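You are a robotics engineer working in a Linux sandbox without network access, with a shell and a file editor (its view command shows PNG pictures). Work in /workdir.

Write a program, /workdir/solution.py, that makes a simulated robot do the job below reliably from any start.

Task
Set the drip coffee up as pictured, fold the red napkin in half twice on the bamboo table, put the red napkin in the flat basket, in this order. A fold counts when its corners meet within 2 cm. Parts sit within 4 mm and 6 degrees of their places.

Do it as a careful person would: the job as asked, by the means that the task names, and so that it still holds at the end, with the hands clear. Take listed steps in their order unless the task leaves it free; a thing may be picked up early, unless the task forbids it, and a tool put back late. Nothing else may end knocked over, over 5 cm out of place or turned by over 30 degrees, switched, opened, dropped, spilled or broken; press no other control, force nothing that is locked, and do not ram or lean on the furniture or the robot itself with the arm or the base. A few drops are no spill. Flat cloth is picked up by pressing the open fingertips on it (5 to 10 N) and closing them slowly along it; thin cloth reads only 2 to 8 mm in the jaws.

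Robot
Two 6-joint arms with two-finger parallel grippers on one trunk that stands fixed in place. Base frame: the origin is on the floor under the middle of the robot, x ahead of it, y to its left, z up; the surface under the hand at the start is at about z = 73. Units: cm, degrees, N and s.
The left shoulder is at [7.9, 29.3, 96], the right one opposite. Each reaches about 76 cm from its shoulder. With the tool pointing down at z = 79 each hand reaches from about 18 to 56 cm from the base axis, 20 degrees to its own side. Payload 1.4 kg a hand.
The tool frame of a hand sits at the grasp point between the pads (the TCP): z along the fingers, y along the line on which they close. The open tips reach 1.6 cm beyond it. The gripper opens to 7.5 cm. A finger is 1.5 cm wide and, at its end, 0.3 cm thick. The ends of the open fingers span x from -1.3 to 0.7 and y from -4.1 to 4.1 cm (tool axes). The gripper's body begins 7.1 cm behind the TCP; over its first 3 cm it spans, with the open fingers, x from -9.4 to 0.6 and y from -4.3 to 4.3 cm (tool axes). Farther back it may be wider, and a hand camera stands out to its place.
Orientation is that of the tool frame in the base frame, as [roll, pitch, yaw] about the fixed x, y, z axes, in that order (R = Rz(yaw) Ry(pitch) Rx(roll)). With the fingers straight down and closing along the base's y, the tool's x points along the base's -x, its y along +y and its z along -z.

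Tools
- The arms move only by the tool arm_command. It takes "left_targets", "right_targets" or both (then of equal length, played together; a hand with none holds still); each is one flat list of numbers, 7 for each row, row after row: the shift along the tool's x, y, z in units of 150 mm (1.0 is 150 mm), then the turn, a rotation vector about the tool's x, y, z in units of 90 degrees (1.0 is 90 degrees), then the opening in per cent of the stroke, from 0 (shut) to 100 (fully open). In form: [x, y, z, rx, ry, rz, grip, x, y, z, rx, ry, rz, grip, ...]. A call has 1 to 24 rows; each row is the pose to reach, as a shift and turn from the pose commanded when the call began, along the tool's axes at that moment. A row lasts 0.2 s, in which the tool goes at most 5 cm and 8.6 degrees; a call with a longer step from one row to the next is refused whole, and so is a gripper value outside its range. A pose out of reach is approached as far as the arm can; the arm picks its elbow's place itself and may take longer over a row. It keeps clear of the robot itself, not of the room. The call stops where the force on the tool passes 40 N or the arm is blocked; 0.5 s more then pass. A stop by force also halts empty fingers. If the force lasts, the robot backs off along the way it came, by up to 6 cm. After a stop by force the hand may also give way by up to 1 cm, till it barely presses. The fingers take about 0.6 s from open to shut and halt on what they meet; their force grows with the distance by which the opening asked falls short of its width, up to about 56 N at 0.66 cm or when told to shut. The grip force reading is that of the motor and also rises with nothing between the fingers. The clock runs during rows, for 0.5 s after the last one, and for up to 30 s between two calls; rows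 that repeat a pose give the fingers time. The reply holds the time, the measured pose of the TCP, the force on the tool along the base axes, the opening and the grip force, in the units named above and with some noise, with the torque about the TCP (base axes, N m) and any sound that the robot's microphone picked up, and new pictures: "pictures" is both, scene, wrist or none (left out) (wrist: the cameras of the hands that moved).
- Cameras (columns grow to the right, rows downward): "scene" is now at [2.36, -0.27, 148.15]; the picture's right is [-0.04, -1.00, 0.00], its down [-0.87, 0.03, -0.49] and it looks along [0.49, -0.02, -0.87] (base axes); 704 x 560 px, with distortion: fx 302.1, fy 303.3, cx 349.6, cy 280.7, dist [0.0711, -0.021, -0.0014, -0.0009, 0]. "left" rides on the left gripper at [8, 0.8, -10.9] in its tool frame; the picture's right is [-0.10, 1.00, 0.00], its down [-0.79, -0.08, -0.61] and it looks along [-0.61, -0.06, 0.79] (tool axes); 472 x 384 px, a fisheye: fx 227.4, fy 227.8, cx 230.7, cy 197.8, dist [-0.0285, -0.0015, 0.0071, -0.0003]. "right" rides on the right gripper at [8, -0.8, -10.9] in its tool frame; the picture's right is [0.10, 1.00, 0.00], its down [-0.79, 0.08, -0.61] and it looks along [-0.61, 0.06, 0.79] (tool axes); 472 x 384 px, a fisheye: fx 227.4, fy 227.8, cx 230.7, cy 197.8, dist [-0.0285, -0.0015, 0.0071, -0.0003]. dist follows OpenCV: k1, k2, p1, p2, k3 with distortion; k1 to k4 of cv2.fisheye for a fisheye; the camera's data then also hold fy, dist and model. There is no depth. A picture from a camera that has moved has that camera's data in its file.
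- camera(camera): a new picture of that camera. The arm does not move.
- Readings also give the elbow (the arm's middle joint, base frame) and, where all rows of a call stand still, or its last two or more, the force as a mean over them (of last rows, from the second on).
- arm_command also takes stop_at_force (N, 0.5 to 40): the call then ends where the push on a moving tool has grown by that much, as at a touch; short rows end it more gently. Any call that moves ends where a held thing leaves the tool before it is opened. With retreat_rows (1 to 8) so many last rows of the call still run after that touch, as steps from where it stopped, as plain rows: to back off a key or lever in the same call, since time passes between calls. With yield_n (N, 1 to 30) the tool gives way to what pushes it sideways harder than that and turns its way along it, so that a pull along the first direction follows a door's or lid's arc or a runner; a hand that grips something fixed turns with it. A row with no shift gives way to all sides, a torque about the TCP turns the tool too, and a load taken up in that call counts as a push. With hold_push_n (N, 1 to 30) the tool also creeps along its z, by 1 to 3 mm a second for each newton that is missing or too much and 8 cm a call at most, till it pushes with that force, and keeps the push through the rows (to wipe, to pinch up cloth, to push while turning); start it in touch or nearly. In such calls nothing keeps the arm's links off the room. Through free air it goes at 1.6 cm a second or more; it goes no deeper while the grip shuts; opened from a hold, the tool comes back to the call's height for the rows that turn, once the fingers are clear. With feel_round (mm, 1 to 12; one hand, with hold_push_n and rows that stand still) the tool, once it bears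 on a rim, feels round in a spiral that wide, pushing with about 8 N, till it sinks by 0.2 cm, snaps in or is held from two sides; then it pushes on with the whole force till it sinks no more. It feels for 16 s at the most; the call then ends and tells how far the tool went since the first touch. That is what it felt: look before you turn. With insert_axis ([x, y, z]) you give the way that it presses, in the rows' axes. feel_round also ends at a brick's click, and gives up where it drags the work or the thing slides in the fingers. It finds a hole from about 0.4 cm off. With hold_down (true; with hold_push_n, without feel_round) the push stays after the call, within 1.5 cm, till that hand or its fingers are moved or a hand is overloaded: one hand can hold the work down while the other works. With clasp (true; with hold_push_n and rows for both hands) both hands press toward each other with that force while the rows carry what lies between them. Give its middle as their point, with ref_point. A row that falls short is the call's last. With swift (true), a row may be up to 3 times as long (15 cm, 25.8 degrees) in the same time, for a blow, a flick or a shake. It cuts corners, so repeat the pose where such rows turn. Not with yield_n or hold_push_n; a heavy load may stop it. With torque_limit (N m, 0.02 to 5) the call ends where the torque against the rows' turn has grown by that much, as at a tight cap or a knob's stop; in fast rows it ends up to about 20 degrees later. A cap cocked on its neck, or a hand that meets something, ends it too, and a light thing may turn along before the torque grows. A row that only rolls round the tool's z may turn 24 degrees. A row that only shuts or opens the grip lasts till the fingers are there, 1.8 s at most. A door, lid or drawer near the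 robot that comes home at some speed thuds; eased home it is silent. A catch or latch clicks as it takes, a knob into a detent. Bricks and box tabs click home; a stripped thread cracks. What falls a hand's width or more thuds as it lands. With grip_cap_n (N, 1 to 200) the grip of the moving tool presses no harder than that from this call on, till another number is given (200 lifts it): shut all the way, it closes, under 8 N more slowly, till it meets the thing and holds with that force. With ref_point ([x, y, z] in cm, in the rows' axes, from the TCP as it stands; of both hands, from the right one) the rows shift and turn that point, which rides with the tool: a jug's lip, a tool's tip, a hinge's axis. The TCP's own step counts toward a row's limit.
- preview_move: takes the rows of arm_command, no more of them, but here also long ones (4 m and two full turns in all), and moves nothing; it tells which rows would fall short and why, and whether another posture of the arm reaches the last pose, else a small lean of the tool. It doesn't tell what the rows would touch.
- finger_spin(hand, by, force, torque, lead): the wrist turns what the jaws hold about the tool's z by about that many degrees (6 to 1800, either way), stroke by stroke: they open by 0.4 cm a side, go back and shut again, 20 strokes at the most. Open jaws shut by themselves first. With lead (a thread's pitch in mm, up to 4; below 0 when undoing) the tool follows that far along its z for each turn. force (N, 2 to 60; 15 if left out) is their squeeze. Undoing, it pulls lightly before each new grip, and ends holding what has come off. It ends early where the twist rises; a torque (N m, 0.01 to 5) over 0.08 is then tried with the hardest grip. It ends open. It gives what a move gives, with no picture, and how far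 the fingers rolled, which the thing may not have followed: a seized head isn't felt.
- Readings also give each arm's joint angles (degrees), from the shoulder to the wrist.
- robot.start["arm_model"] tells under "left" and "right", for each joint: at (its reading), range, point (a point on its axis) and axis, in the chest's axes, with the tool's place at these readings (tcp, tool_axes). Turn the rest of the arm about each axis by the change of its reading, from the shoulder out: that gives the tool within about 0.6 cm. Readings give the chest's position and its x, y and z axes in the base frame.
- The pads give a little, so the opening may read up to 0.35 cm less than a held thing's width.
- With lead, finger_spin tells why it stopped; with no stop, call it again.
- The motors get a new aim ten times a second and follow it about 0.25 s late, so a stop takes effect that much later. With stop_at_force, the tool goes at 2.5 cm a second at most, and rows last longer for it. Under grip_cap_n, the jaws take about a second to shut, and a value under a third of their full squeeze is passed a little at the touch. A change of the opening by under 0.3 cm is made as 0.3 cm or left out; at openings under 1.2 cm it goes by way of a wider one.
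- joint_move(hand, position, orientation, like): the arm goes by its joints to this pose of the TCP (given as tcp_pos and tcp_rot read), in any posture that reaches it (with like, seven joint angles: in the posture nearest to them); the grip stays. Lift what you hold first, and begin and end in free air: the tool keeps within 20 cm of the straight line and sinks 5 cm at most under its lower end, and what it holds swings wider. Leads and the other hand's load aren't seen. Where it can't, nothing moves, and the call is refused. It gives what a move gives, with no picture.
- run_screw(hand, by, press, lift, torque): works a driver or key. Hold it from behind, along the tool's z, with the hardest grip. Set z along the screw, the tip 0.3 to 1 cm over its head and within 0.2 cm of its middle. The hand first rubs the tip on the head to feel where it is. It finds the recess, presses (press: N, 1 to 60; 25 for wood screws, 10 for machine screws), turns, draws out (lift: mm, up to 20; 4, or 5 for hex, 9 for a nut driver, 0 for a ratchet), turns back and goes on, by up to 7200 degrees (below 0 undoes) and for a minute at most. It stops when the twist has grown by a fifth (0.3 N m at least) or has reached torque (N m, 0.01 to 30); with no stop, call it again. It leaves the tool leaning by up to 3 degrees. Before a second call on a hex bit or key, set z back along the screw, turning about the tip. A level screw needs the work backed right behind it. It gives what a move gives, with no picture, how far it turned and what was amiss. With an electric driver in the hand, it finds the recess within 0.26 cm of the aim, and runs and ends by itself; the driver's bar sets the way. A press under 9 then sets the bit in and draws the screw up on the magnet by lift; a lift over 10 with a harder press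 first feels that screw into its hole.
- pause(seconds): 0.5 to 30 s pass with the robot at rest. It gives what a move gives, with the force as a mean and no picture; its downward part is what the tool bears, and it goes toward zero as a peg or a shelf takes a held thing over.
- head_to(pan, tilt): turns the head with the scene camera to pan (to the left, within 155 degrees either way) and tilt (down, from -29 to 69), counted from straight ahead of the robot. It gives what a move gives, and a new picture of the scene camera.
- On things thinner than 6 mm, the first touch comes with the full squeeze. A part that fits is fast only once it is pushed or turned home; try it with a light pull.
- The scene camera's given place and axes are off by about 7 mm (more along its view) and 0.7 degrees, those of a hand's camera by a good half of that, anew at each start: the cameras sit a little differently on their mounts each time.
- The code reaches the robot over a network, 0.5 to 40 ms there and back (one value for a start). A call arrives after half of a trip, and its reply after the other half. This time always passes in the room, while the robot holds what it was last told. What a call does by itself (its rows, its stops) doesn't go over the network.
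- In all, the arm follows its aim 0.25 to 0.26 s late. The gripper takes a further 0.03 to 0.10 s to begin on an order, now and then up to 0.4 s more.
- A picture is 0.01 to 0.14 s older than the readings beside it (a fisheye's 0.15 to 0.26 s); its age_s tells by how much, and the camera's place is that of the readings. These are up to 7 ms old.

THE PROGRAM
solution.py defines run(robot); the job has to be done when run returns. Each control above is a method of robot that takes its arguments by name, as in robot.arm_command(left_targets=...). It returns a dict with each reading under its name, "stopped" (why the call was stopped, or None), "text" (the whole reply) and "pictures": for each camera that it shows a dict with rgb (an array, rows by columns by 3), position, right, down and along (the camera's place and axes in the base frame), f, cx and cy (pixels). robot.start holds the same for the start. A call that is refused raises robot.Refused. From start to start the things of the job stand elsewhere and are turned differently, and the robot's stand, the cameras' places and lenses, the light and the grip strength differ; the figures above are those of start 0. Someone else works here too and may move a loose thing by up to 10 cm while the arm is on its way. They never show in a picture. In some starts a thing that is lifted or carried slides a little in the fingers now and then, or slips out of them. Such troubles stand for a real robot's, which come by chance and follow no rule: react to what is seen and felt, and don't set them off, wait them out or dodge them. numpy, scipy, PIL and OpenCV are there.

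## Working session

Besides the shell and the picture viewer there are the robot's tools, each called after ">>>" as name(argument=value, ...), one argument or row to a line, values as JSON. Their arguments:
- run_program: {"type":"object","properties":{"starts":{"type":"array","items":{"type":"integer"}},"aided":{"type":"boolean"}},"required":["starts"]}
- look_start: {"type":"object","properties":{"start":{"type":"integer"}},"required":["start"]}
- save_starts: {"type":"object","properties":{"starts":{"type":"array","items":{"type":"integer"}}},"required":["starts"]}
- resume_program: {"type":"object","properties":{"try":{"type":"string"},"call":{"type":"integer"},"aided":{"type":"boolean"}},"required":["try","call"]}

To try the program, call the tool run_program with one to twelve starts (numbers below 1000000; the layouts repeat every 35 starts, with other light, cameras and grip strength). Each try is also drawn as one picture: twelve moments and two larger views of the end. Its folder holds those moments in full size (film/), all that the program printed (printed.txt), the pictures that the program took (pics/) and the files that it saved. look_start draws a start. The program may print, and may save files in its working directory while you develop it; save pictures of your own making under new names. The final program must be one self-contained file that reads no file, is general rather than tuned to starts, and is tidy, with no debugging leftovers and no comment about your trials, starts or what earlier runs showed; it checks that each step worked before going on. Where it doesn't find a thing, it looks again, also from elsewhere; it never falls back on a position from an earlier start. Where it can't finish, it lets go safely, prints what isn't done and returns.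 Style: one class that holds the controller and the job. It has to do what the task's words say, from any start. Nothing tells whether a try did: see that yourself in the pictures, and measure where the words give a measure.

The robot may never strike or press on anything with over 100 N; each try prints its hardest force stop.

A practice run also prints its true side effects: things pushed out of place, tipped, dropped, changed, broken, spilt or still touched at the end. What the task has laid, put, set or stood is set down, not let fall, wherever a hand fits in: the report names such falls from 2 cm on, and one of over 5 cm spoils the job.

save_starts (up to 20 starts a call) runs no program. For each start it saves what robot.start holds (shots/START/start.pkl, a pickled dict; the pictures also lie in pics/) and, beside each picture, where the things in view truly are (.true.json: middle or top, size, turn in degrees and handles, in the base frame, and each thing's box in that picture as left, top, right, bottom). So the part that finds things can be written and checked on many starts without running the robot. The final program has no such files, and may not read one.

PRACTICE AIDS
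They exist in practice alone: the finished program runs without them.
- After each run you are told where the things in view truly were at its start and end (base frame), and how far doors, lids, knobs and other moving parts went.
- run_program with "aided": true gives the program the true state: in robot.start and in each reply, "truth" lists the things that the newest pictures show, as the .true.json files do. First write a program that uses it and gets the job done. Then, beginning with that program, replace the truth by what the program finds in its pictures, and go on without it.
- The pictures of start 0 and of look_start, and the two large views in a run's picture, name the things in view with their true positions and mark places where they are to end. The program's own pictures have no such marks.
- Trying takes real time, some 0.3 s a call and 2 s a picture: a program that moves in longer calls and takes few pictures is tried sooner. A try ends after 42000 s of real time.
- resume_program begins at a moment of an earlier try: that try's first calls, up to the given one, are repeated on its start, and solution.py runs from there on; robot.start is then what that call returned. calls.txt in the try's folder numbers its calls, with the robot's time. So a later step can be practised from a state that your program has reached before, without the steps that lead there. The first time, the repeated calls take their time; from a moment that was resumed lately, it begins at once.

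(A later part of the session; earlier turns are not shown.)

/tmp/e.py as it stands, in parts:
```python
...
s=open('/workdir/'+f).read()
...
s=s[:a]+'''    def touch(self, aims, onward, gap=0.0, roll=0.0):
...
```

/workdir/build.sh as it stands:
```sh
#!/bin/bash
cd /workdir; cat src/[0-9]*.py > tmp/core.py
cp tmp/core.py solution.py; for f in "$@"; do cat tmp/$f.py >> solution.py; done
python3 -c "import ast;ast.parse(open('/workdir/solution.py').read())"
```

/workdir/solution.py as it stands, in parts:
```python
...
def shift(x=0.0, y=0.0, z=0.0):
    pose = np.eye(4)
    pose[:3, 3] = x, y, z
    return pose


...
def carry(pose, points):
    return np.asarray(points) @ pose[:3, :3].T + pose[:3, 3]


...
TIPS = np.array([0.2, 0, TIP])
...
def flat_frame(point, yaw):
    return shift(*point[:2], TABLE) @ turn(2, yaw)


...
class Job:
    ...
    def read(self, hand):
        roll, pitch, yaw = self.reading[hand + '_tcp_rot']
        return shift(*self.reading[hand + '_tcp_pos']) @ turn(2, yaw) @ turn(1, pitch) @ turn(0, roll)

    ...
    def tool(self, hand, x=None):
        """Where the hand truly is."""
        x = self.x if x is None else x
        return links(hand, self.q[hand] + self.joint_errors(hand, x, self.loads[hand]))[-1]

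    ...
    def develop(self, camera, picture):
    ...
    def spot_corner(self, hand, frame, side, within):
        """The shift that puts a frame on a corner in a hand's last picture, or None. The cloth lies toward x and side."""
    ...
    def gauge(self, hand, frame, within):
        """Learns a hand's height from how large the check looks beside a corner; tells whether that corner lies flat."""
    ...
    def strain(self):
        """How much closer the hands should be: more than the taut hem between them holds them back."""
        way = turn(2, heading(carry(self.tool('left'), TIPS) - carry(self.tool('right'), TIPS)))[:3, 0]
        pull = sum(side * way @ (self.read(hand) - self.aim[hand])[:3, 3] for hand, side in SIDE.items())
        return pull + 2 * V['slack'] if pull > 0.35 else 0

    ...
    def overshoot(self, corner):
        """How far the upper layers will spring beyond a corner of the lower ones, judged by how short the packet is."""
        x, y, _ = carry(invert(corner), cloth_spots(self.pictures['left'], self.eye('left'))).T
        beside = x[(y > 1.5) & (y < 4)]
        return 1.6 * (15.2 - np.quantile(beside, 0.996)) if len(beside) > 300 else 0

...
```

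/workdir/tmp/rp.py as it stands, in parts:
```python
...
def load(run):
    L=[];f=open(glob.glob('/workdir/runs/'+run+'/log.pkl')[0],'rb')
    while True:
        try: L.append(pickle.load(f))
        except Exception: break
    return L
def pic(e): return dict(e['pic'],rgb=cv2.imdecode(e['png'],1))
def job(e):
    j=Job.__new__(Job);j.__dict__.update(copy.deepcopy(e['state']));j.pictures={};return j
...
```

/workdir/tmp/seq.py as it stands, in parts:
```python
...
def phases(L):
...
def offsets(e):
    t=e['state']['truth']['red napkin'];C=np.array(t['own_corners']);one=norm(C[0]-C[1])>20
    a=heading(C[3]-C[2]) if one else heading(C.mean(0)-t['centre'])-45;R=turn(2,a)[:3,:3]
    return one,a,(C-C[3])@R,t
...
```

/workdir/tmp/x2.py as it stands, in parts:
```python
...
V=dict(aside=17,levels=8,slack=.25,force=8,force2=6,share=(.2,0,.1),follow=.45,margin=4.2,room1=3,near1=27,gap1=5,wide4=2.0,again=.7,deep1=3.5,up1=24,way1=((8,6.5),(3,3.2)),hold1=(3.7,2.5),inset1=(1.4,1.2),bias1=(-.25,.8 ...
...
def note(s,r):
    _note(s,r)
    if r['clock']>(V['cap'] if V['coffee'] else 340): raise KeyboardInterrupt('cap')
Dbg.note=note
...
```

```bash
cd /workdir/tmp; cat > vars.py <<'EOF'

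S=[1120+k for k in (0,1,2,3,5,7,9,11,13,17,26,30)]
VARS={s:dict(coffee=0) for i,s in enumerate(S)}
EOF
sed -i "s/else 340)/else 430)/" x2.py
cat >> x2.py <<'EOF'
def _wrap(n):
    def f(s,*a):
        t=carry(s.tool('left'),TIPS);r=getattr(Job,n)(s,*a);s.P('@',n,np.round(r,2),'obs',s.nobs-1,carry(s.tool('left'),TIPS)-t if n=='gauge' else '');return r
    setattr(Dbg,n,f)
for n in('gauge','overshoot','strain'): _wrap(n)
EOF
cd ..; cp -r src tmp/src_v23; ./build.sh dbg vars x2; python3 -c "
import os;os.makedirs('/tmp/start1120',exist_ok=True);os.chdir('/tmp/start1120');exec(open('/workdir/solution.py').read());print(S,V['coffee'])"
```

```text
[1120, 1121, 1122, 1123, 1125, 1127, 1129, 1131, 1133, 1137, 1146, 1150] 0
```

>>> run_program(
  starts=[1120,1121,1122,1123,1125,1127,1129,1131,1133,1137,1146,1150],
  aided=true,
)

```text
start 1120: the program ran to its end; ended at 74 s after 28 calls; force stops 0; side effects: guest glass is still touched; guest napkin is still touched; picture: runs/050_start1120/film.png
truly, at the start (base frame, cm): coffee server middle [54.8, -5.6, 73.9], turned -92.0 degrees; small tumbler middle [38.6, 1.0, 76.9], turned -78.0 degrees; phin cup middle [31.9, -9.8, 76.0], turned -90.0 degrees; phin press middle [29.8, 2.6, 75.0], turned -76.0 degrees; phin lid middle [42.6, -7.6, 74.5], turned -97.0 degrees; milk pot middle [32.0, -17.5, 75.3], turned -90.0 degrees; small tea cup middle [42.6, -16.1, 75.1], turned -94.0 degrees; red napkin middle [46.7, 19.9, 73.0], its own corners [[30.3, 34.8, 73.1], [31.8, 4.6, 73.1], [62.1, 5.6, 73.1], [60.6, 35.8, 73.1]], 100% lying open; bamboo table top [60.0, 36.5, 73.0], turned -90.0 degrees; guest basket top [43.6, -31.4, 73.4], turned -91.0 degrees; flat basket middle [43.6, -31.4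, 74.2], turned -91.0 degrees
truly, at the end (base frame, cm): coffee server middle [54.8, -5.6, 73.9], turned -92.0 degrees; small tumbler middle [37.2, 10.9, 80.7], turned -176.0 degrees; phin cup middle [31.9, -9.8, 76.0], turned -90.0 degrees; phin press middle [29.8, 2.6, 75.0], turned -76.0 degrees; phin lid middle [42.6, -7.6, 74.5], turned -97.0 degrees; small tea cup middle [42.6, -16.1, 75.1], turned -94.0 degrees; red napkin middle [56.6, 22.0, 75.1], its own corners [[66.9, 17.2, 80.4], [62.3, 27.4, 75.2], [43.4, 23.1, 73.1], [65.1, 27.5, 73.2]], 33% lying open; bamboo table top [60.0, 36.5, 73.0], turned -90.0 degrees; coffee leaflet middle [77.1, -5.3, 86.3], turned -90.0 degrees

start 1121: the program ran to its end; ended at 71 s after 27 calls; force stops 0; side effects: guest napkin is still touched; picture: runs/050_start1121/film.png
truly, at the start (base frame, cm): coffee server middle [61.7, -20.1, 73.9], turned -80.0 degrees; small tumbler middle [44.4, -10.0, 76.9], turned -99.0 degrees; phin cup middle [39.4, -19.6, 76.0], turned -87.0 degrees; phin press middle [34.0, -7.3, 75.0], turned -93.0 degrees; phin lid middle [48.2, -19.2, 74.5], turned -87.0 degrees; milk pot middle [39.4, -28.5, 75.3], turned -84.0 degrees; small tea cup middle [48.8, -27.9, 75.1], turned -84.0 degrees; red napkin middle [52.0, 11.3, 73.0], its own corners [[34.8, 25.3, 73.1], [38.0, -4.8, 73.1], [68.2, -2.1, 73.1], [65.0, 27.9, 73.1]], 100% lying open; bamboo table top [65.0, 26.5, 73.0], turned -90.0 degrees; guest basket top [48.1, -43.2, 73.4], turned -91.0 degrees; flat basket middle [48.1, -43.2, 74.2], turned -91.0 degrees
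truly, at the end (base frame, cm): coffee server middle [61.7, -20.1, 73.9], turned -80.0 degrees; small tumbler middle [44.4, -10.0, 76.9], turned -99.0 degrees; phin cup middle [39.4, -19.6, 76.0], turned -87.0 degrees; phin press middle [34.0, -7.3, 75.0], turned -93.0 degrees; phin lid middle [48.2, -19.2, 74.5], turned -87.0 degrees; small tea cup middle [48.8, -27.9, 75.1], turned -84.0 degrees; red napkin middle [51.7, 5.3, 74.4], its own corners [[67.7, 5.0, 80.2], [38.5, 2.7, 79.6], [34.9, 13.4, 73.1], [64.8, 18.3, 73.1]], 64% lying open; bamboo table top [65.0, 26.5, 73.0], turned -90.0 degrees; coffee leaflet middle [82.5, -12.6, 86.3], turned -91.0 degrees

start 1122: the program ran to its end; ended at 94 s after 38 calls; force stops 0; side effects: guest napkin is still touched; picture: runs/050_start1122/film.png
truly, at the start (base frame, cm): coffee server middle [61.3, -5.0, 73.9], turned -93.0 degrees; small tumbler middle [43.8, 0.7, 76.9], turned -10.0 degrees; phin cup middle [38.0, -8.7, 76.0], turned -90.0 degrees; phin press middle [35.6, 1.7, 75.0], turned 104.0 degrees; phin lid middle [46.1, -8.8, 74.5], turned -90.0 degrees; milk pot middle [36.4, -16.2, 75.3], turned -86.0 degrees; small tea cup middle [43.9, -16.3, 75.1], turned -89.0 degrees; red napkin middle [46.4, 21.7, 73.0], its own corners [[31.4, 38.1, 73.1], [30.1, 7.9, 73.1], [60.4, 6.0, 73.1], [61.7, 36.2, 73.1]], 100% lying open; bamboo table top [65.0, 36.5, 73.0], turned -90.0 degrees; guest basket top [45.3, -32.7, 73.4], turned -99.0 degrees; flat basket middle [45.3, -32.7, 74.2], turned -99.0 degrees
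truly, at the end (base frame, cm): coffee server middle [61.3, -5.0, 73.9], turned -93.0 degrees; small tumbler middle [43.8, 0.7, 76.9], turned -10.0 degrees; phin cup middle [38.0, -8.7, 76.0], turned -90.0 degrees; phin press middle [35.6, 1.7, 75.0], turned 104.0 degrees; phin lid middle [46.1, -8.8, 74.5], turned -90.0 degrees; milk pot middle [36.4, -16.2, 75.3], turned -86.0 degrees; small tea cup middle [43.9, -16.3, 75.1], turned -89.0 degrees; red napkin middle [52.7, 13.7, 74.5], its own corners [[68.3, 13.6, 79.8], [38.8, 10.8, 80.3], [35.9, 21.9, 73.1], [65.8, 26.8, 73.1]], 65% lying open; bamboo table top [65.0, 36.5, 73.0], turned -90.0 degrees; coffee leaflet middle [87.9, -5.9, 86.3], turned -92.0 degrees; flat basket middle [45.3, -32.7, 74.2], turned -99.0 degrees

start 1123: the program ran to its end; ended at 70 s after 26 calls; force stops 0; side effects: guest napkin is still touched; picture: runs/050_start1123/film.png
truly, at the start (base frame, cm): coffee server middle [61.6, -13.7, 73.9], turned -80.0 degrees; small tumbler middle [47.4, -5.9, 76.9], turned -63.0 degrees; phin cup middle [37.1, -13.2, 76.0], turned -85.0 degrees; phin press middle [37.7, -2.9, 75.0], turned -145.0 degrees; phin lid middle [47.8, -14.0, 74.5], turned -90.0 degrees; milk pot middle [37.3, -22.0, 75.3], turned -95.0 degrees; small tea cup middle [46.6, -21.5, 75.1], turned -89.0 degrees; red napkin middle [50.1, 17.5, 73.0], its own corners [[33.8, 32.6, 73.1], [35.1, 2.3, 73.1], [65.4, 3.0, 73.1], [64.1, 33.3, 73.1]], 100% lying open; bamboo table top [65.0, 31.5, 73.0], turned -90.0 degrees; guest basket top [53.9, -37.5, 73.4], turned -92.0 degrees; flat basket middle [53.9, -37.5, 74.2], turned -92.0 degrees
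truly, at the end (base frame, cm): coffee server middle [61.6, -13.7, 73.9], turned -80.0 degrees; small tumbler middle [47.4, -5.9, 76.9], turned -63.0 degrees; phin cup middle [37.1, -13.2, 76.0], turned -85.0 degrees; phin press middle [37.7, -2.9, 75.0], turned -145.0 degrees; phin lid middle [47.8, -14.0, 74.5], turned -90.0 degrees; milk pot middle [37.3, -22.0, 75.3], turned -95.0 degrees; small tea cup middle [46.6, -21.5, 75.1], turned -89.0 degrees; red napkin middle [52.2, 5.6, 74.5], its own corners [[68.5, 5.9, 80.1], [38.7, 2.9, 79.7], [35.3, 13.3, 73.1], [65.1, 18.5, 73.1]], 63% lying open; bamboo table top [65.0, 31.5, 73.0], turned -90.0 degrees; coffee leaflet middle [84.4, -14.2, 86.3], turned -84.0 degrees; flat basket middle [53.9, -37.5, 74.2], turned -92.0 degrees

start 1125: the program ran to its end; ended at 69 s after 26 calls; force stops 0; side effects: guest napkin is still touched; picture: runs/050_start1125/film.png
truly, at the start (base frame, cm): coffee server middle [70.4, -15.0, 73.9], turned -79.0 degrees; small tumbler middle [54.8, -11.6, 76.9], turned -92.0 degrees; phin cup middle [43.2, -18.0, 76.0], turned -87.0 degrees; phin press middle [45.3, -9.4, 75.0], turned -117.0 degrees; phin lid middle [54.1, -19.1, 74.5], turned -86.0 degrees; milk pot middle [44.5, -27.0, 75.3], turned -18.0 degrees; small tea cup middle [57.6, -26.6, 75.1], turned -100.0 degrees; red napkin middle [58.6, 12.3, 73.0], its own corners [[43.5, 28.6, 73.1], [42.5, -1.7, 73.1], [72.8, -3.3, 73.1], [73.8, 26.9, 73.1]], 100% lying open; bamboo table top [70.0, 26.5, 73.0], turned -90.0 degrees; guest basket top [53.5, -42.6, 73.4], turned -90.0 degrees; flat basket middle [53.5, -42.6, 74.2], turned -90.0 degrees
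truly, at the end (base frame, cm): coffee server middle [70.4, -15.0, 73.9], turned -79.0 degrees; small tumbler middle [54.8, -11.6, 76.9], turned -92.0 degrees; phin cup middle [43.2, -18.0, 76.0], turned -87.0 degrees; phin press middle [45.3, -9.4, 75.0], turned -117.0 degrees; phin lid middle [54.1, -19.1, 74.5], turned -86.0 degrees; milk pot middle [44.5, -27.0, 75.3], turned -18.0 degrees; small tea cup middle [57.6, -26.6, 75.1], turned -100.0 degrees; red napkin middle [56.5, 3.5, 74.5], its own corners [[72.4, 3.2, 80.7], [43.3, 0.8, 79.8], [39.6, 11.4, 73.1], [69.5, 16.4, 73.1]], 64% lying open; bamboo table top [70.0, 26.5, 73.0], turned -90.0 degrees; coffee leaflet middle [93.0, -24.0, 86.3], turned -90.0 degrees; flat basket middle [53.5, -42.6, 74.2], turned -90.0 degrees

start 1127: the program ran to its end; ended at 95 s after 38 calls; force stops 0; side effects: guest napkin is still touched; picture: runs/050_start1127/film.png
truly, at the start (base frame, cm): coffee server middle [51.9, -24.5, 73.9], turned -72.0 degrees; small tumbler middle [37.8, -15.2, 76.9], turned -92.0 degrees; phin cup middle [28.8, -23.8, 76.0], turned -84.0 degrees; phin press middle [27.2, -12.2, 75.0], turned -81.0 degrees; phin lid middle [37.8, -23.9, 74.5], turned -89.0 degrees; milk pot middle [26.5, -32.3, 75.3], turned -83.0 degrees; small tea cup middle [36.4, -32.7, 75.1], turned -111.0 degrees; red napkin middle [37.5, 6.6, 73.0], its own corners [[22.8, 23.2, 73.1], [21.0, -7.0, 73.1], [51.3, -9.3, 73.1], [53.0, 20.9, 73.1]], 100% lying open; bamboo table top [55.0, 21.5, 73.0], turned -90.0 degrees; guest basket top [35.7, -47.6, 73.4], turned -91.0 degrees; flat basket middle [35.7, -47.6, 74.2], turned -91.0 degrees
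truly, at the end (base frame, cm): coffee server middle [51.9, -24.5, 73.9], turned -72.0 degrees; small tumbler middle [37.8, -15.2, 76.9], turned -92.0 degrees; phin cup middle [28.8, -23.8, 76.0], turned -84.0 degrees; phin press middle [27.2, -12.2, 75.0], turned -81.0 degrees; phin lid middle [37.8, -23.9, 74.5], turned -89.0 degrees; milk pot middle [26.5, -32.3, 75.3], turned -83.0 degrees; small tea cup middle [36.4, -32.7, 75.1], turned -111.0 degrees; red napkin middle [45.2, -0.9, 74.7], its own corners [[60.6, -1.5, 81.4], [31.8, -2.8, 79.6], [28.9, 7.9, 73.1], [59.0, 11.2, 73.1]], 64% lying open; bamboo table top [55.0, 21.5, 73.0], turned -90.0 degrees; coffee leaflet middle [75.1, -23.7, 86.3], turned -97.0 degrees

start 1129: the program ran to its end; ended at 92 s after 38 calls; force stops 0; side effects: guest napkin is still touched; picture: runs/050_start1129/film.png
truly, at the start (base frame, cm): coffee server middle [64.5, -24.0, 73.9], turned -90.0 degrees; small tumbler middle [50.0, -13.8, 76.9], turned -97.0 degrees; phin cup middle [43.4, -23.8, 76.0], turned -170.0 degrees; phin press middle [40.1, -12.7, 75.0], turned -91.0 degrees; phin lid middle [52.5, -22.0, 74.5], turned -80.0 degrees; milk pot middle [40.1, -34.0, 75.3], turned -90.0 degrees; small tea cup middle [51.0, -32.2, 75.1], turned -83.0 degrees; red napkin middle [53.2, 6.3, 73.0], its own corners [[39.0, 23.4, 73.1], [36.3, -6.7, 73.1], [66.5, -10.1, 73.1], [69.2, 20.0, 73.1]], 100% lying open; bamboo table top [70.0, 21.5, 73.0], turned -90.0 degrees; guest basket top [54.0, -48.4, 73.4], turned -94.0 degrees; flat basket middle [54.0, -48.4, 74.2], turned -94.0 degrees
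truly, at the end (base frame, cm): coffee server middle [64.5, -24.0, 73.9], turned -90.0 degrees; small tumbler middle [50.0, -13.8, 76.9], turned -97.0 degrees; phin cup middle [43.4, -23.8, 76.0], turned -170.0 degrees; phin press middle [40.1, -12.7, 75.0], turned -91.0 degrees; phin lid middle [52.5, -22.0, 74.5], turned -80.0 degrees; milk pot middle [40.1, -34.0, 75.3], turned -90.0 degrees; small tea cup middle [51.0, -32.2, 75.1], turned -83.0 degrees; red napkin middle [55.9, 0.9, 74.5], its own corners [[70.2, -0.4, 80.9], [42.3, -1.0, 79.5], [39.3, 9.7, 73.1], [69.1, 14.3, 73.1]], 65% lying open; bamboo table top [70.0, 21.5, 73.0], turned -90.0 degrees; coffee leaflet middle [87.9, -32.5, 86.3], turned -74.0 degrees

start 1131: the program ran to its end; ended at 112 s after 48 calls; force stops 0; side effects: guest napkin is still touched; picture: runs/050_start1131/film.png
truly, at the start (base frame, cm): coffee server middle [55.7, -7.2, 73.9], turned -81.0 degrees; small tumbler middle [39.8, 2.0, 76.9], turned -88.0 degrees; phin cup middle [32.8, -9.4, 76.0], turned -80.0 degrees; phin press middle [29.4, -0.6, 75.0], turned -109.0 degrees; phin lid middle [42.9, -6.5, 74.5], turned -86.0 degrees; milk pot middle [31.7, -18.1, 75.3], turned -116.0 degrees; small tea cup middle [42.1, -16.9, 75.1], turned -22.0 degrees; red napkin middle [42.7, 22.7, 73.0], its own corners [[27.7, 39.0, 73.1], [26.5, 8.8, 73.1], [56.8, 7.1, 73.1], [58.0, 37.3, 73.1]], 100% lying open; bamboo table top [60.0, 36.5, 73.0], turned -90.0 degrees; guest basket top [41.9, -32.8, 73.4], turned -88.0 degrees; flat basket middle [41.9, -32.8, 74.2], turned -88.0 degrees
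truly, at the end (base frame, cm): coffee server middle [55.7, -7.2, 73.9], turned -81.0 degrees; small tumbler middle [39.8, 2.0, 76.9], turned -88.0 degrees; phin cup middle [32.8, -9.4, 76.0], turned -80.0 degrees; phin press middle [29.4, -0.6, 75.0], turned -109.0 degrees; phin lid middle [42.9, -6.5, 74.5], turned -86.0 degrees; milk pot middle [31.7, -18.1, 75.3], turned -116.0 degrees; small tea cup middle [42.1, -16.9, 75.1], turned -22.0 degrees; red napkin middle [47.3, 11.1, 74.4], its own corners [[63.2, 10.9, 80.0], [34.2, 7.0, 79.6], [30.6, 17.8, 73.1], [60.5, 23.1, 73.1]], 56% lying open; bamboo table top [60.0, 36.5, 73.0], turned -90.0 degrees; coffee leaflet middle [79.8, -15.1, 86.3], turned -86.0 degrees; flat basket middle [41.9, -32.8, 74.2], turned -88.0 degrees

start 1133: the program ran to its end; ended at 71 s after 25 calls; force stops 0; side effects: guest napkin is still touched; picture: runs/050_start1133/film.png
truly, at the start (base frame, cm): coffee server middle [58.0, -4.6, 73.9], turned -87.0 degrees; small tumbler middle [45.4, 7.3, 76.9], turned -88.0 degrees; phin cup middle [35.3, -3.7, 76.0], turned -54.0 degrees; phin press middle [37.1, 6.1, 75.0], turned -14.0 degrees; phin lid middle [45.4, -2.5, 74.5], turned -7.0 degrees; milk pot middle [35.6, -14.9, 75.3], turned -109.0 degrees; small tea cup middle [45.6, -11.2, 75.1], turned -87.0 degrees; red napkin middle [50.1, 25.9, 73.0], its own corners [[34.6, 41.8, 73.1], [34.3, 11.5, 73.1], [64.7, 10.7, 73.1], [64.9, 40.9, 73.1]], 100% lying open; bamboo table top [65.0, 41.5, 73.0], turned -90.0 degrees; guest basket top [49.9, -29.1, 73.4], turned -90.0 degrees; flat basket middle [49.9, -29.1, 74.2], turned -90.0 degrees
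truly, at the end (base frame, cm): coffee server middle [58.0, -4.6, 73.9], turned -87.0 degrees; small tumbler middle [45.4, 7.3, 76.9], turned -88.0 degrees; phin cup middle [35.3, -3.7, 76.0], turned -54.0 degrees; phin press middle [37.1, 6.1, 75.0], turned -14.0 degrees; phin lid middle [45.4, -2.5, 74.5], turned -7.0 degrees; red napkin middle [52.1, 16.9, 74.3], its own corners [[68.2, 16.7, 79.9], [39.1, 15.3, 79.6], [35.6, 25.3, 73.1], [65.6, 28.9, 73.1]], 62% lying open; bamboo table top [65.0, 41.5, 73.0], turned -90.0 degrees; coffee leaflet middle [84.1, -5.4, 86.3], turned -101.0 degrees

start 1137: the program ran to its end; ended at 72 s after 28 calls; force stops 0; side effects: guest napkin is still touched; picture: runs/050_start1137/film.png
truly, at the start (base frame, cm): coffee server middle [66.1, -21.6, 73.9], turned -89.0 degrees; small tumbler middle [53.3, -10.6, 76.9], turned -97.0 degrees; phin cup middle [44.3, -19.0, 76.0], turned -88.0 degrees; phin press middle [45.0, -9.6, 75.0], turned -95.0 degrees; phin lid middle [53.7, -19.7, 74.5], turned -90.0 degrees; milk pot middle [41.7, -27.5, 75.3], turned -43.0 degrees; small tea cup middle [49.3, -27.1, 75.1], turned -98.0 degrees; red napkin middle [55.1, 10.9, 73.0], its own corners [[39.6, 26.8, 73.1], [39.3, -3.5, 73.1], [69.7, -4.3, 73.1], [69.9, 25.9, 73.1]], 100% lying open; bamboo table top [70.0, 26.5, 73.0], turned -90.0 degrees; guest basket top [51.1, -42.9, 73.4], turned -86.0 degrees; flat basket middle [51.1, -42.9, 74.2], turned -86.0 degrees
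truly, at the end (base frame, cm): coffee server middle [66.1, -21.6, 73.9], turned -89.0 degrees; small tumbler middle [53.3, -10.6, 76.9], turned -97.0 degrees; phin cup middle [44.3, -19.0, 76.0], turned -88.0 degrees; phin press middle [39.6, -10.2, 75.0], turned -95.0 degrees; phin lid middle [53.7, -19.7, 74.5], turned -90.0 degrees; milk pot middle [41.7, -27.5, 75.3], turned -43.0 degrees; small tea cup middle [49.3, -27.1, 75.1], turned -98.0 degrees; red napkin middle [56.1, 3.0, 74.5], its own corners [[72.3, 2.5, 80.6], [42.8, 0.4, 80.0], [39.2, 11.2, 73.1], [69.0, 16.5, 73.1]], 67% lying open; bamboo table top [70.0, 26.5, 73.0], turned -90.0 degrees; coffee leaflet middle [88.1, -20.9, 86.3], turned -94.0 degrees; flat basket middle [51.1, -42.9, 74.2], turned -86.0 degrees

start 1146: the program ran to its end; ended at 98 s after 42 calls; force stops 0; side effects: guest napkin is still touched; picture: runs/050_start1146/film.png
truly, at the start (base frame, cm): coffee server middle [55.0, -18.4, 73.9], turned -89.0 degrees; small tumbler middle [39.3, -9.7, 76.9], turned -95.0 degrees; phin cup middle [33.0, -18.7, 76.0], turned -90.0 degrees; phin press middle [30.8, -8.3, 75.0], turned -68.0 degrees; phin lid middle [42.7, -18.6, 74.5], turned -80.0 degrees; milk pot middle [28.8, -34.7, 75.3], turned 38.0 degrees; small tea cup middle [34.2, -26.8, 75.1], turned -85.0 degrees; red napkin middle [41.1, 11.3, 73.0], its own corners [[25.7, 27.3, 73.1], [25.2, -2.9, 73.1], [55.5, -4.1, 73.1], [56.1, 26.2, 73.1]], 100% lying open; bamboo table top [60.0, 26.5, 73.0], turned -90.0 degrees; guest basket top [44.1, -43.2, 73.4], turned -88.0 degrees; flat basket middle [44.1, -43.2, 74.2], turned -88.0 degrees
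truly, at the end (base frame, cm): coffee server middle [55.0, -18.4, 73.9], turned -89.0 degrees; small tumbler middle [39.3, -9.7, 76.9], turned -95.0 degrees; phin cup middle [33.0, -18.7, 76.0], turned -90.0 degrees; phin press middle [30.8, -8.3, 75.0], turned -68.0 degrees; phin lid middle [42.7, -18.6, 74.5], turned -80.0 degrees; small tea cup middle [34.2, -26.8, 75.1], turned -85.0 degrees; red napkin middle [48.0, 5.2, 74.5], its own corners [[63.4, 5.4, 80.5], [35.3, 2.5, 79.5], [31.3, 13.6, 73.1], [61.2, 18.0, 73.1]], 66% lying open; bamboo table top [60.0, 26.5, 73.0], turned -90.0 degrees; coffee leaflet middle [78.4, -24.4, 86.3], turned -77.0 degrees

start 1150: the program ran to its end; ended at 97 s after 41 calls; force stops 0; side effects: guest napkin is still touched; picture: runs/050_start1150/film.png
truly, at the start (base frame, cm): coffee server middle [65.9, -15.3, 73.9], turned -85.0 degrees; small tumbler middle [50.2, -4.9, 76.9], turned -176.0 degrees; phin cup middle [41.0, -12.8, 76.0], turned -97.0 degrees; phin press middle [40.5, -1.4, 75.0], turned -90.0 degrees; phin lid middle [50.5, -14.4, 74.5], turned -92.0 degrees; milk pot middle [45.1, -21.3, 75.3], turned -81.0 degrees; small tea cup middle [38.2, -29.8, 75.1], turned 106.0 degrees; red napkin middle [55.6, 17.1, 73.0], its own corners [[40.1, 33.0, 73.1], [39.8, 2.7, 73.1], [70.2, 1.9, 73.1], [70.4, 32.1, 73.1]], 100% lying open; bamboo table top [70.0, 31.5, 73.0], turned -90.0 degrees; guest basket top [53.0, -37.4, 73.4], turned -92.0 degrees; flat basket middle [53.0, -37.4, 74.2], turned -92.0 degrees
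truly, at the end (base frame, cm): coffee server middle [65.9, -15.3, 73.9], turned -85.0 degrees; small tumbler middle [50.2, -4.9, 76.9], turned -176.0 degrees; phin cup middle [41.0, -12.8, 76.0], turned -97.0 degrees; phin press middle [40.5, -1.4, 75.0], turned -90.0 degrees; phin lid middle [50.5, -14.4, 74.5], turned -92.0 degrees; milk pot middle [45.1, -21.3, 75.3], turned -81.0 degrees; small tea cup middle [38.2, -29.8, 75.1], turned 106.0 degrees; red napkin middle [56.5, 4.3, 74.6], its own corners [[72.8, 3.9, 80.8], [43.2, 1.7, 80.0], [39.5, 12.3, 73.1], [69.4, 17.3, 73.1]], 65% lying open; bamboo table top [70.0, 31.5, 73.0], turned -90.0 degrees; coffee leaflet middle [90.7, -19.8, 86.3], turned -82.0 degrees; flat basket middle [53.0, -37.4, 74.2], turned -92.0 degrees
```

```bash
cd /workdir; tail -14 runs/050_start1121/out.txt | cut -c1-200; grep -c "" runs/050_start1120/out.txt; grep ">>" runs/050_start1120/out.txt; python3 -c "
import numpy as np;print(np.round(True,2))"
```

```text
  File "solution.py", line 2037, in f
    t=carry(s.tool('left'),TIPS);r=getattr(Job,n)(s,*a);s.P('@',n,np.round(r,2),'obs',s.nobs-1,carry(s.tool('left'),TIPS)-t if n=='gauge' else '');return r
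                                                                  ~~~~~~~~^^^^^
    return _wrapfunc(a, 'round', decimals=decimals, out=out)
    return _wrapit(obj, method, *args, **kwds)
    result = getattr(arr, method)(*args, **kwds)
numpy._core._exceptions._UFuncOutputCastingError: Cannot cast ufunc 'multiply' output from dtype('float64') to dtype('bool') with casting rule 'same_kind'

>> t cast ufunc 'multiply' output from dtype('float64') to dtype('bool') with casting rule 'same_kind'

END 27 10.193542842
121
>> t cast ufunc 'multiply' output from dtype('float64') to dtype('bool') with casting rule 'same_kind'Traceback (most recent call last):
  File "<string>", line 2, in <module>
    import numpy as np;print(np.round(True,2))
                             ~~~~~~~~^^^^^^^^
    return _wrapfunc(a, 'round', decimals=decimals, out=out)
    return _wrapit(obj, method, *args, **kwds)
    result = getattr(arr, method)(*args, **kwds)
numpy._core._exceptions._UFuncOutputCastingError: Cannot cast ufunc 'multiply' output from dtype('float64') to dtype('bool') with casting rule 'same_kind'
```

View /workdir/runs/050_start1120/film.png

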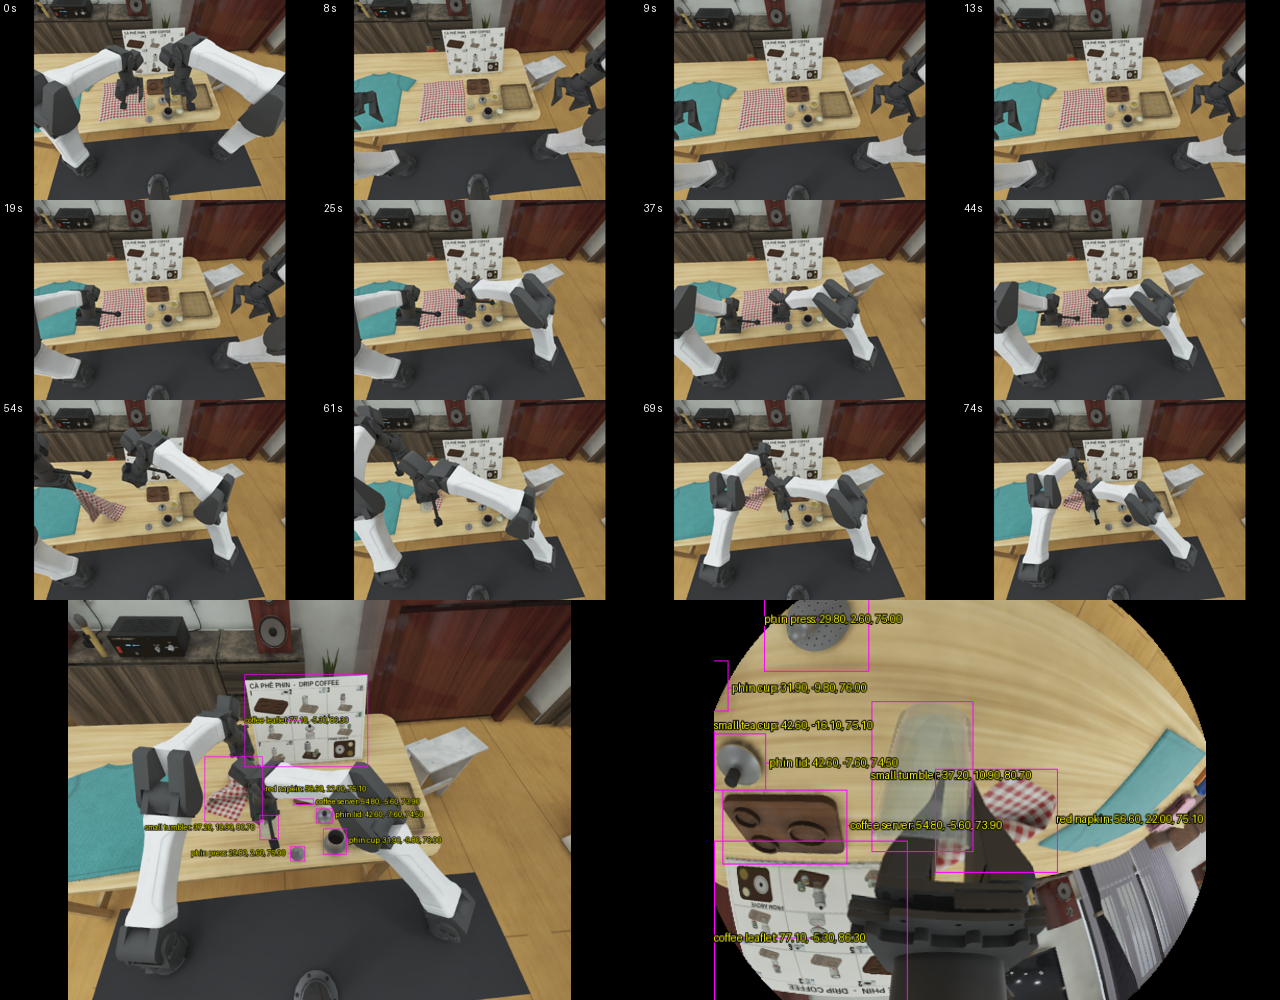

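```bash
cd /workdir/tmp; sed -i "s/np.round(r,2),'obs'/'%.2f'%float(r),'obs'/" x2.py; cat > vars.py <<'EOF'

S=[1155+k for k in (4,1,2,3,5,7,9,11,13,17,26,30)]
VARS={s:dict(coffee=0) for i,s in enumerate(S)}
EOF
cd ..; ./build.sh dbg vars x2; cd tmp; cat rp.py | head -30; cat > t1.py <<'EOF'
import os,sys
from rp import *
L=load('049_start1118');E=[e for e in L if 'second_fold' in e['where'] and e['cam']=='left'];i=max(n for n,e in enumerate(E) if e['where'].endswith('open_toward'))
os.makedirs('/tmp/start1156',exist_ok=True);os.chdir('/tmp/start1156');G={};exec(open('/workdir/solution.py').read(),G)
from seq import offsets,phases
a=offsets([x for t_,x in phases(L) if t_=='pinl'][-1])[1]
for e in E[i-3:i]:
    j0=job(e);j=G['Dbg'].__new__(G['Dbg']);j.__dict__.update(j0.__dict__);j.f=sys.stdout;j.nobs=0;j.develop('left',pic(e))
    C=np.array(e['state']['truth']['red napkin']['own_corners']);fr=flat_frame(C[3],a+180);fr=shift(*j.spot_corner('left',fr,1,4))@fr
    j.overshoot(fr);j.strain();j.gauge('left',fr,4)
EOF
python3 t1.py
```

```text
import pickle,cv2,numpy as np,sys,glob,copy
sys.path.insert(0,'/workdir/tmp')
import core as c
from core import *
from mont import mont
from shapefit import drawfit,NM
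np.set_printoptions(precision=2,suppress=True,linewidth=170)
def load(run):
    L=[];f=open(glob.glob('/workdir/runs/'+run+'/log.pkl')[0],'rb')
    while True:
        try: L.append(pickle.load(f))
        except Exception: break
    return L
def pic(e): return dict(e['pic'],rgb=cv2.imdecode(e['png'],1))
def job(e):
    j=Job.__new__(Job);j.__dict__.update(copy.deepcopy(e['state']));j.pictures={};return j
def show(j,cam,sc=2,names=None):
    p=j.pictures[cam];P={n:j.pose(n) for n in j.anchor}
    return drawfit(p,p['rgb'],j.eye(cam),P,sc,names)
def crop(j,cam,name,im,sc,half=110,z=3):
    u=project(j.pictures[cam],carry(invert(j.eye(cam))@j.pose(name),[0,0,z]))
    x,y=int(u[0]*sc),int(u[1]*sc);h=int(half*sc)
    im=cv2.copyMakeBorder(im,h,h,h,h,0);return im[max(y,0):max(y,0)+2*h,max(x,0):max(x,0)+2*h]
if __name__=='__main__':
    L=load(sys.argv[1]);name=sys.argv[2];ims=[];sc=float(sys.argv[3]);half=int(sys.argv[4])
    for a in sys.argv[5:]:
        raw=a.endswith('r');e=L[int(a.rstrip('r'))];j=job(e);j.observe(e['cam'],pic(e))
        im=show(j,e['cam'],sc,['basket'] if raw else None)
        if raw: im=cv2.resize(pic(e)['rgb'][...,::-1],None,fx=sc,fy=sc,interpolation=cv2.INTER_CUBIC)
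        if name!='all': im=crop(j,e['cam'],name,im,sc,half)
    hem l 4 from [47.6 10.4] by [-0.33 -0.48  0.  ]
@ overshoot 1.53 obs -1 
@ strain 1.82 obs -1 
    hem l 4 from [47.27  9.92] by None
@ gauge 0.00 obs -1 [0. 0. 0.]
    hem l 4 from [47.6 10.4] by [-0.7  -0.45  0.  ]
@ overshoot 1.85 obs -1 
@ strain 1.86 obs -1 
    hem l 4 from [46.9   9.95] by None
@ gauge 0.00 obs -1 [0. 0. 0.]
    hem l 4 from [47.6 10.4] by [-0.72 -0.6   0.  ]
@ overshoot 1.86 obs -1 
@ strain 0.00 obs -1 
    hem l 4 from [46.88  9.8 ] by None
@ gauge 0.00 obs -1 [0. 0. 0.]
```

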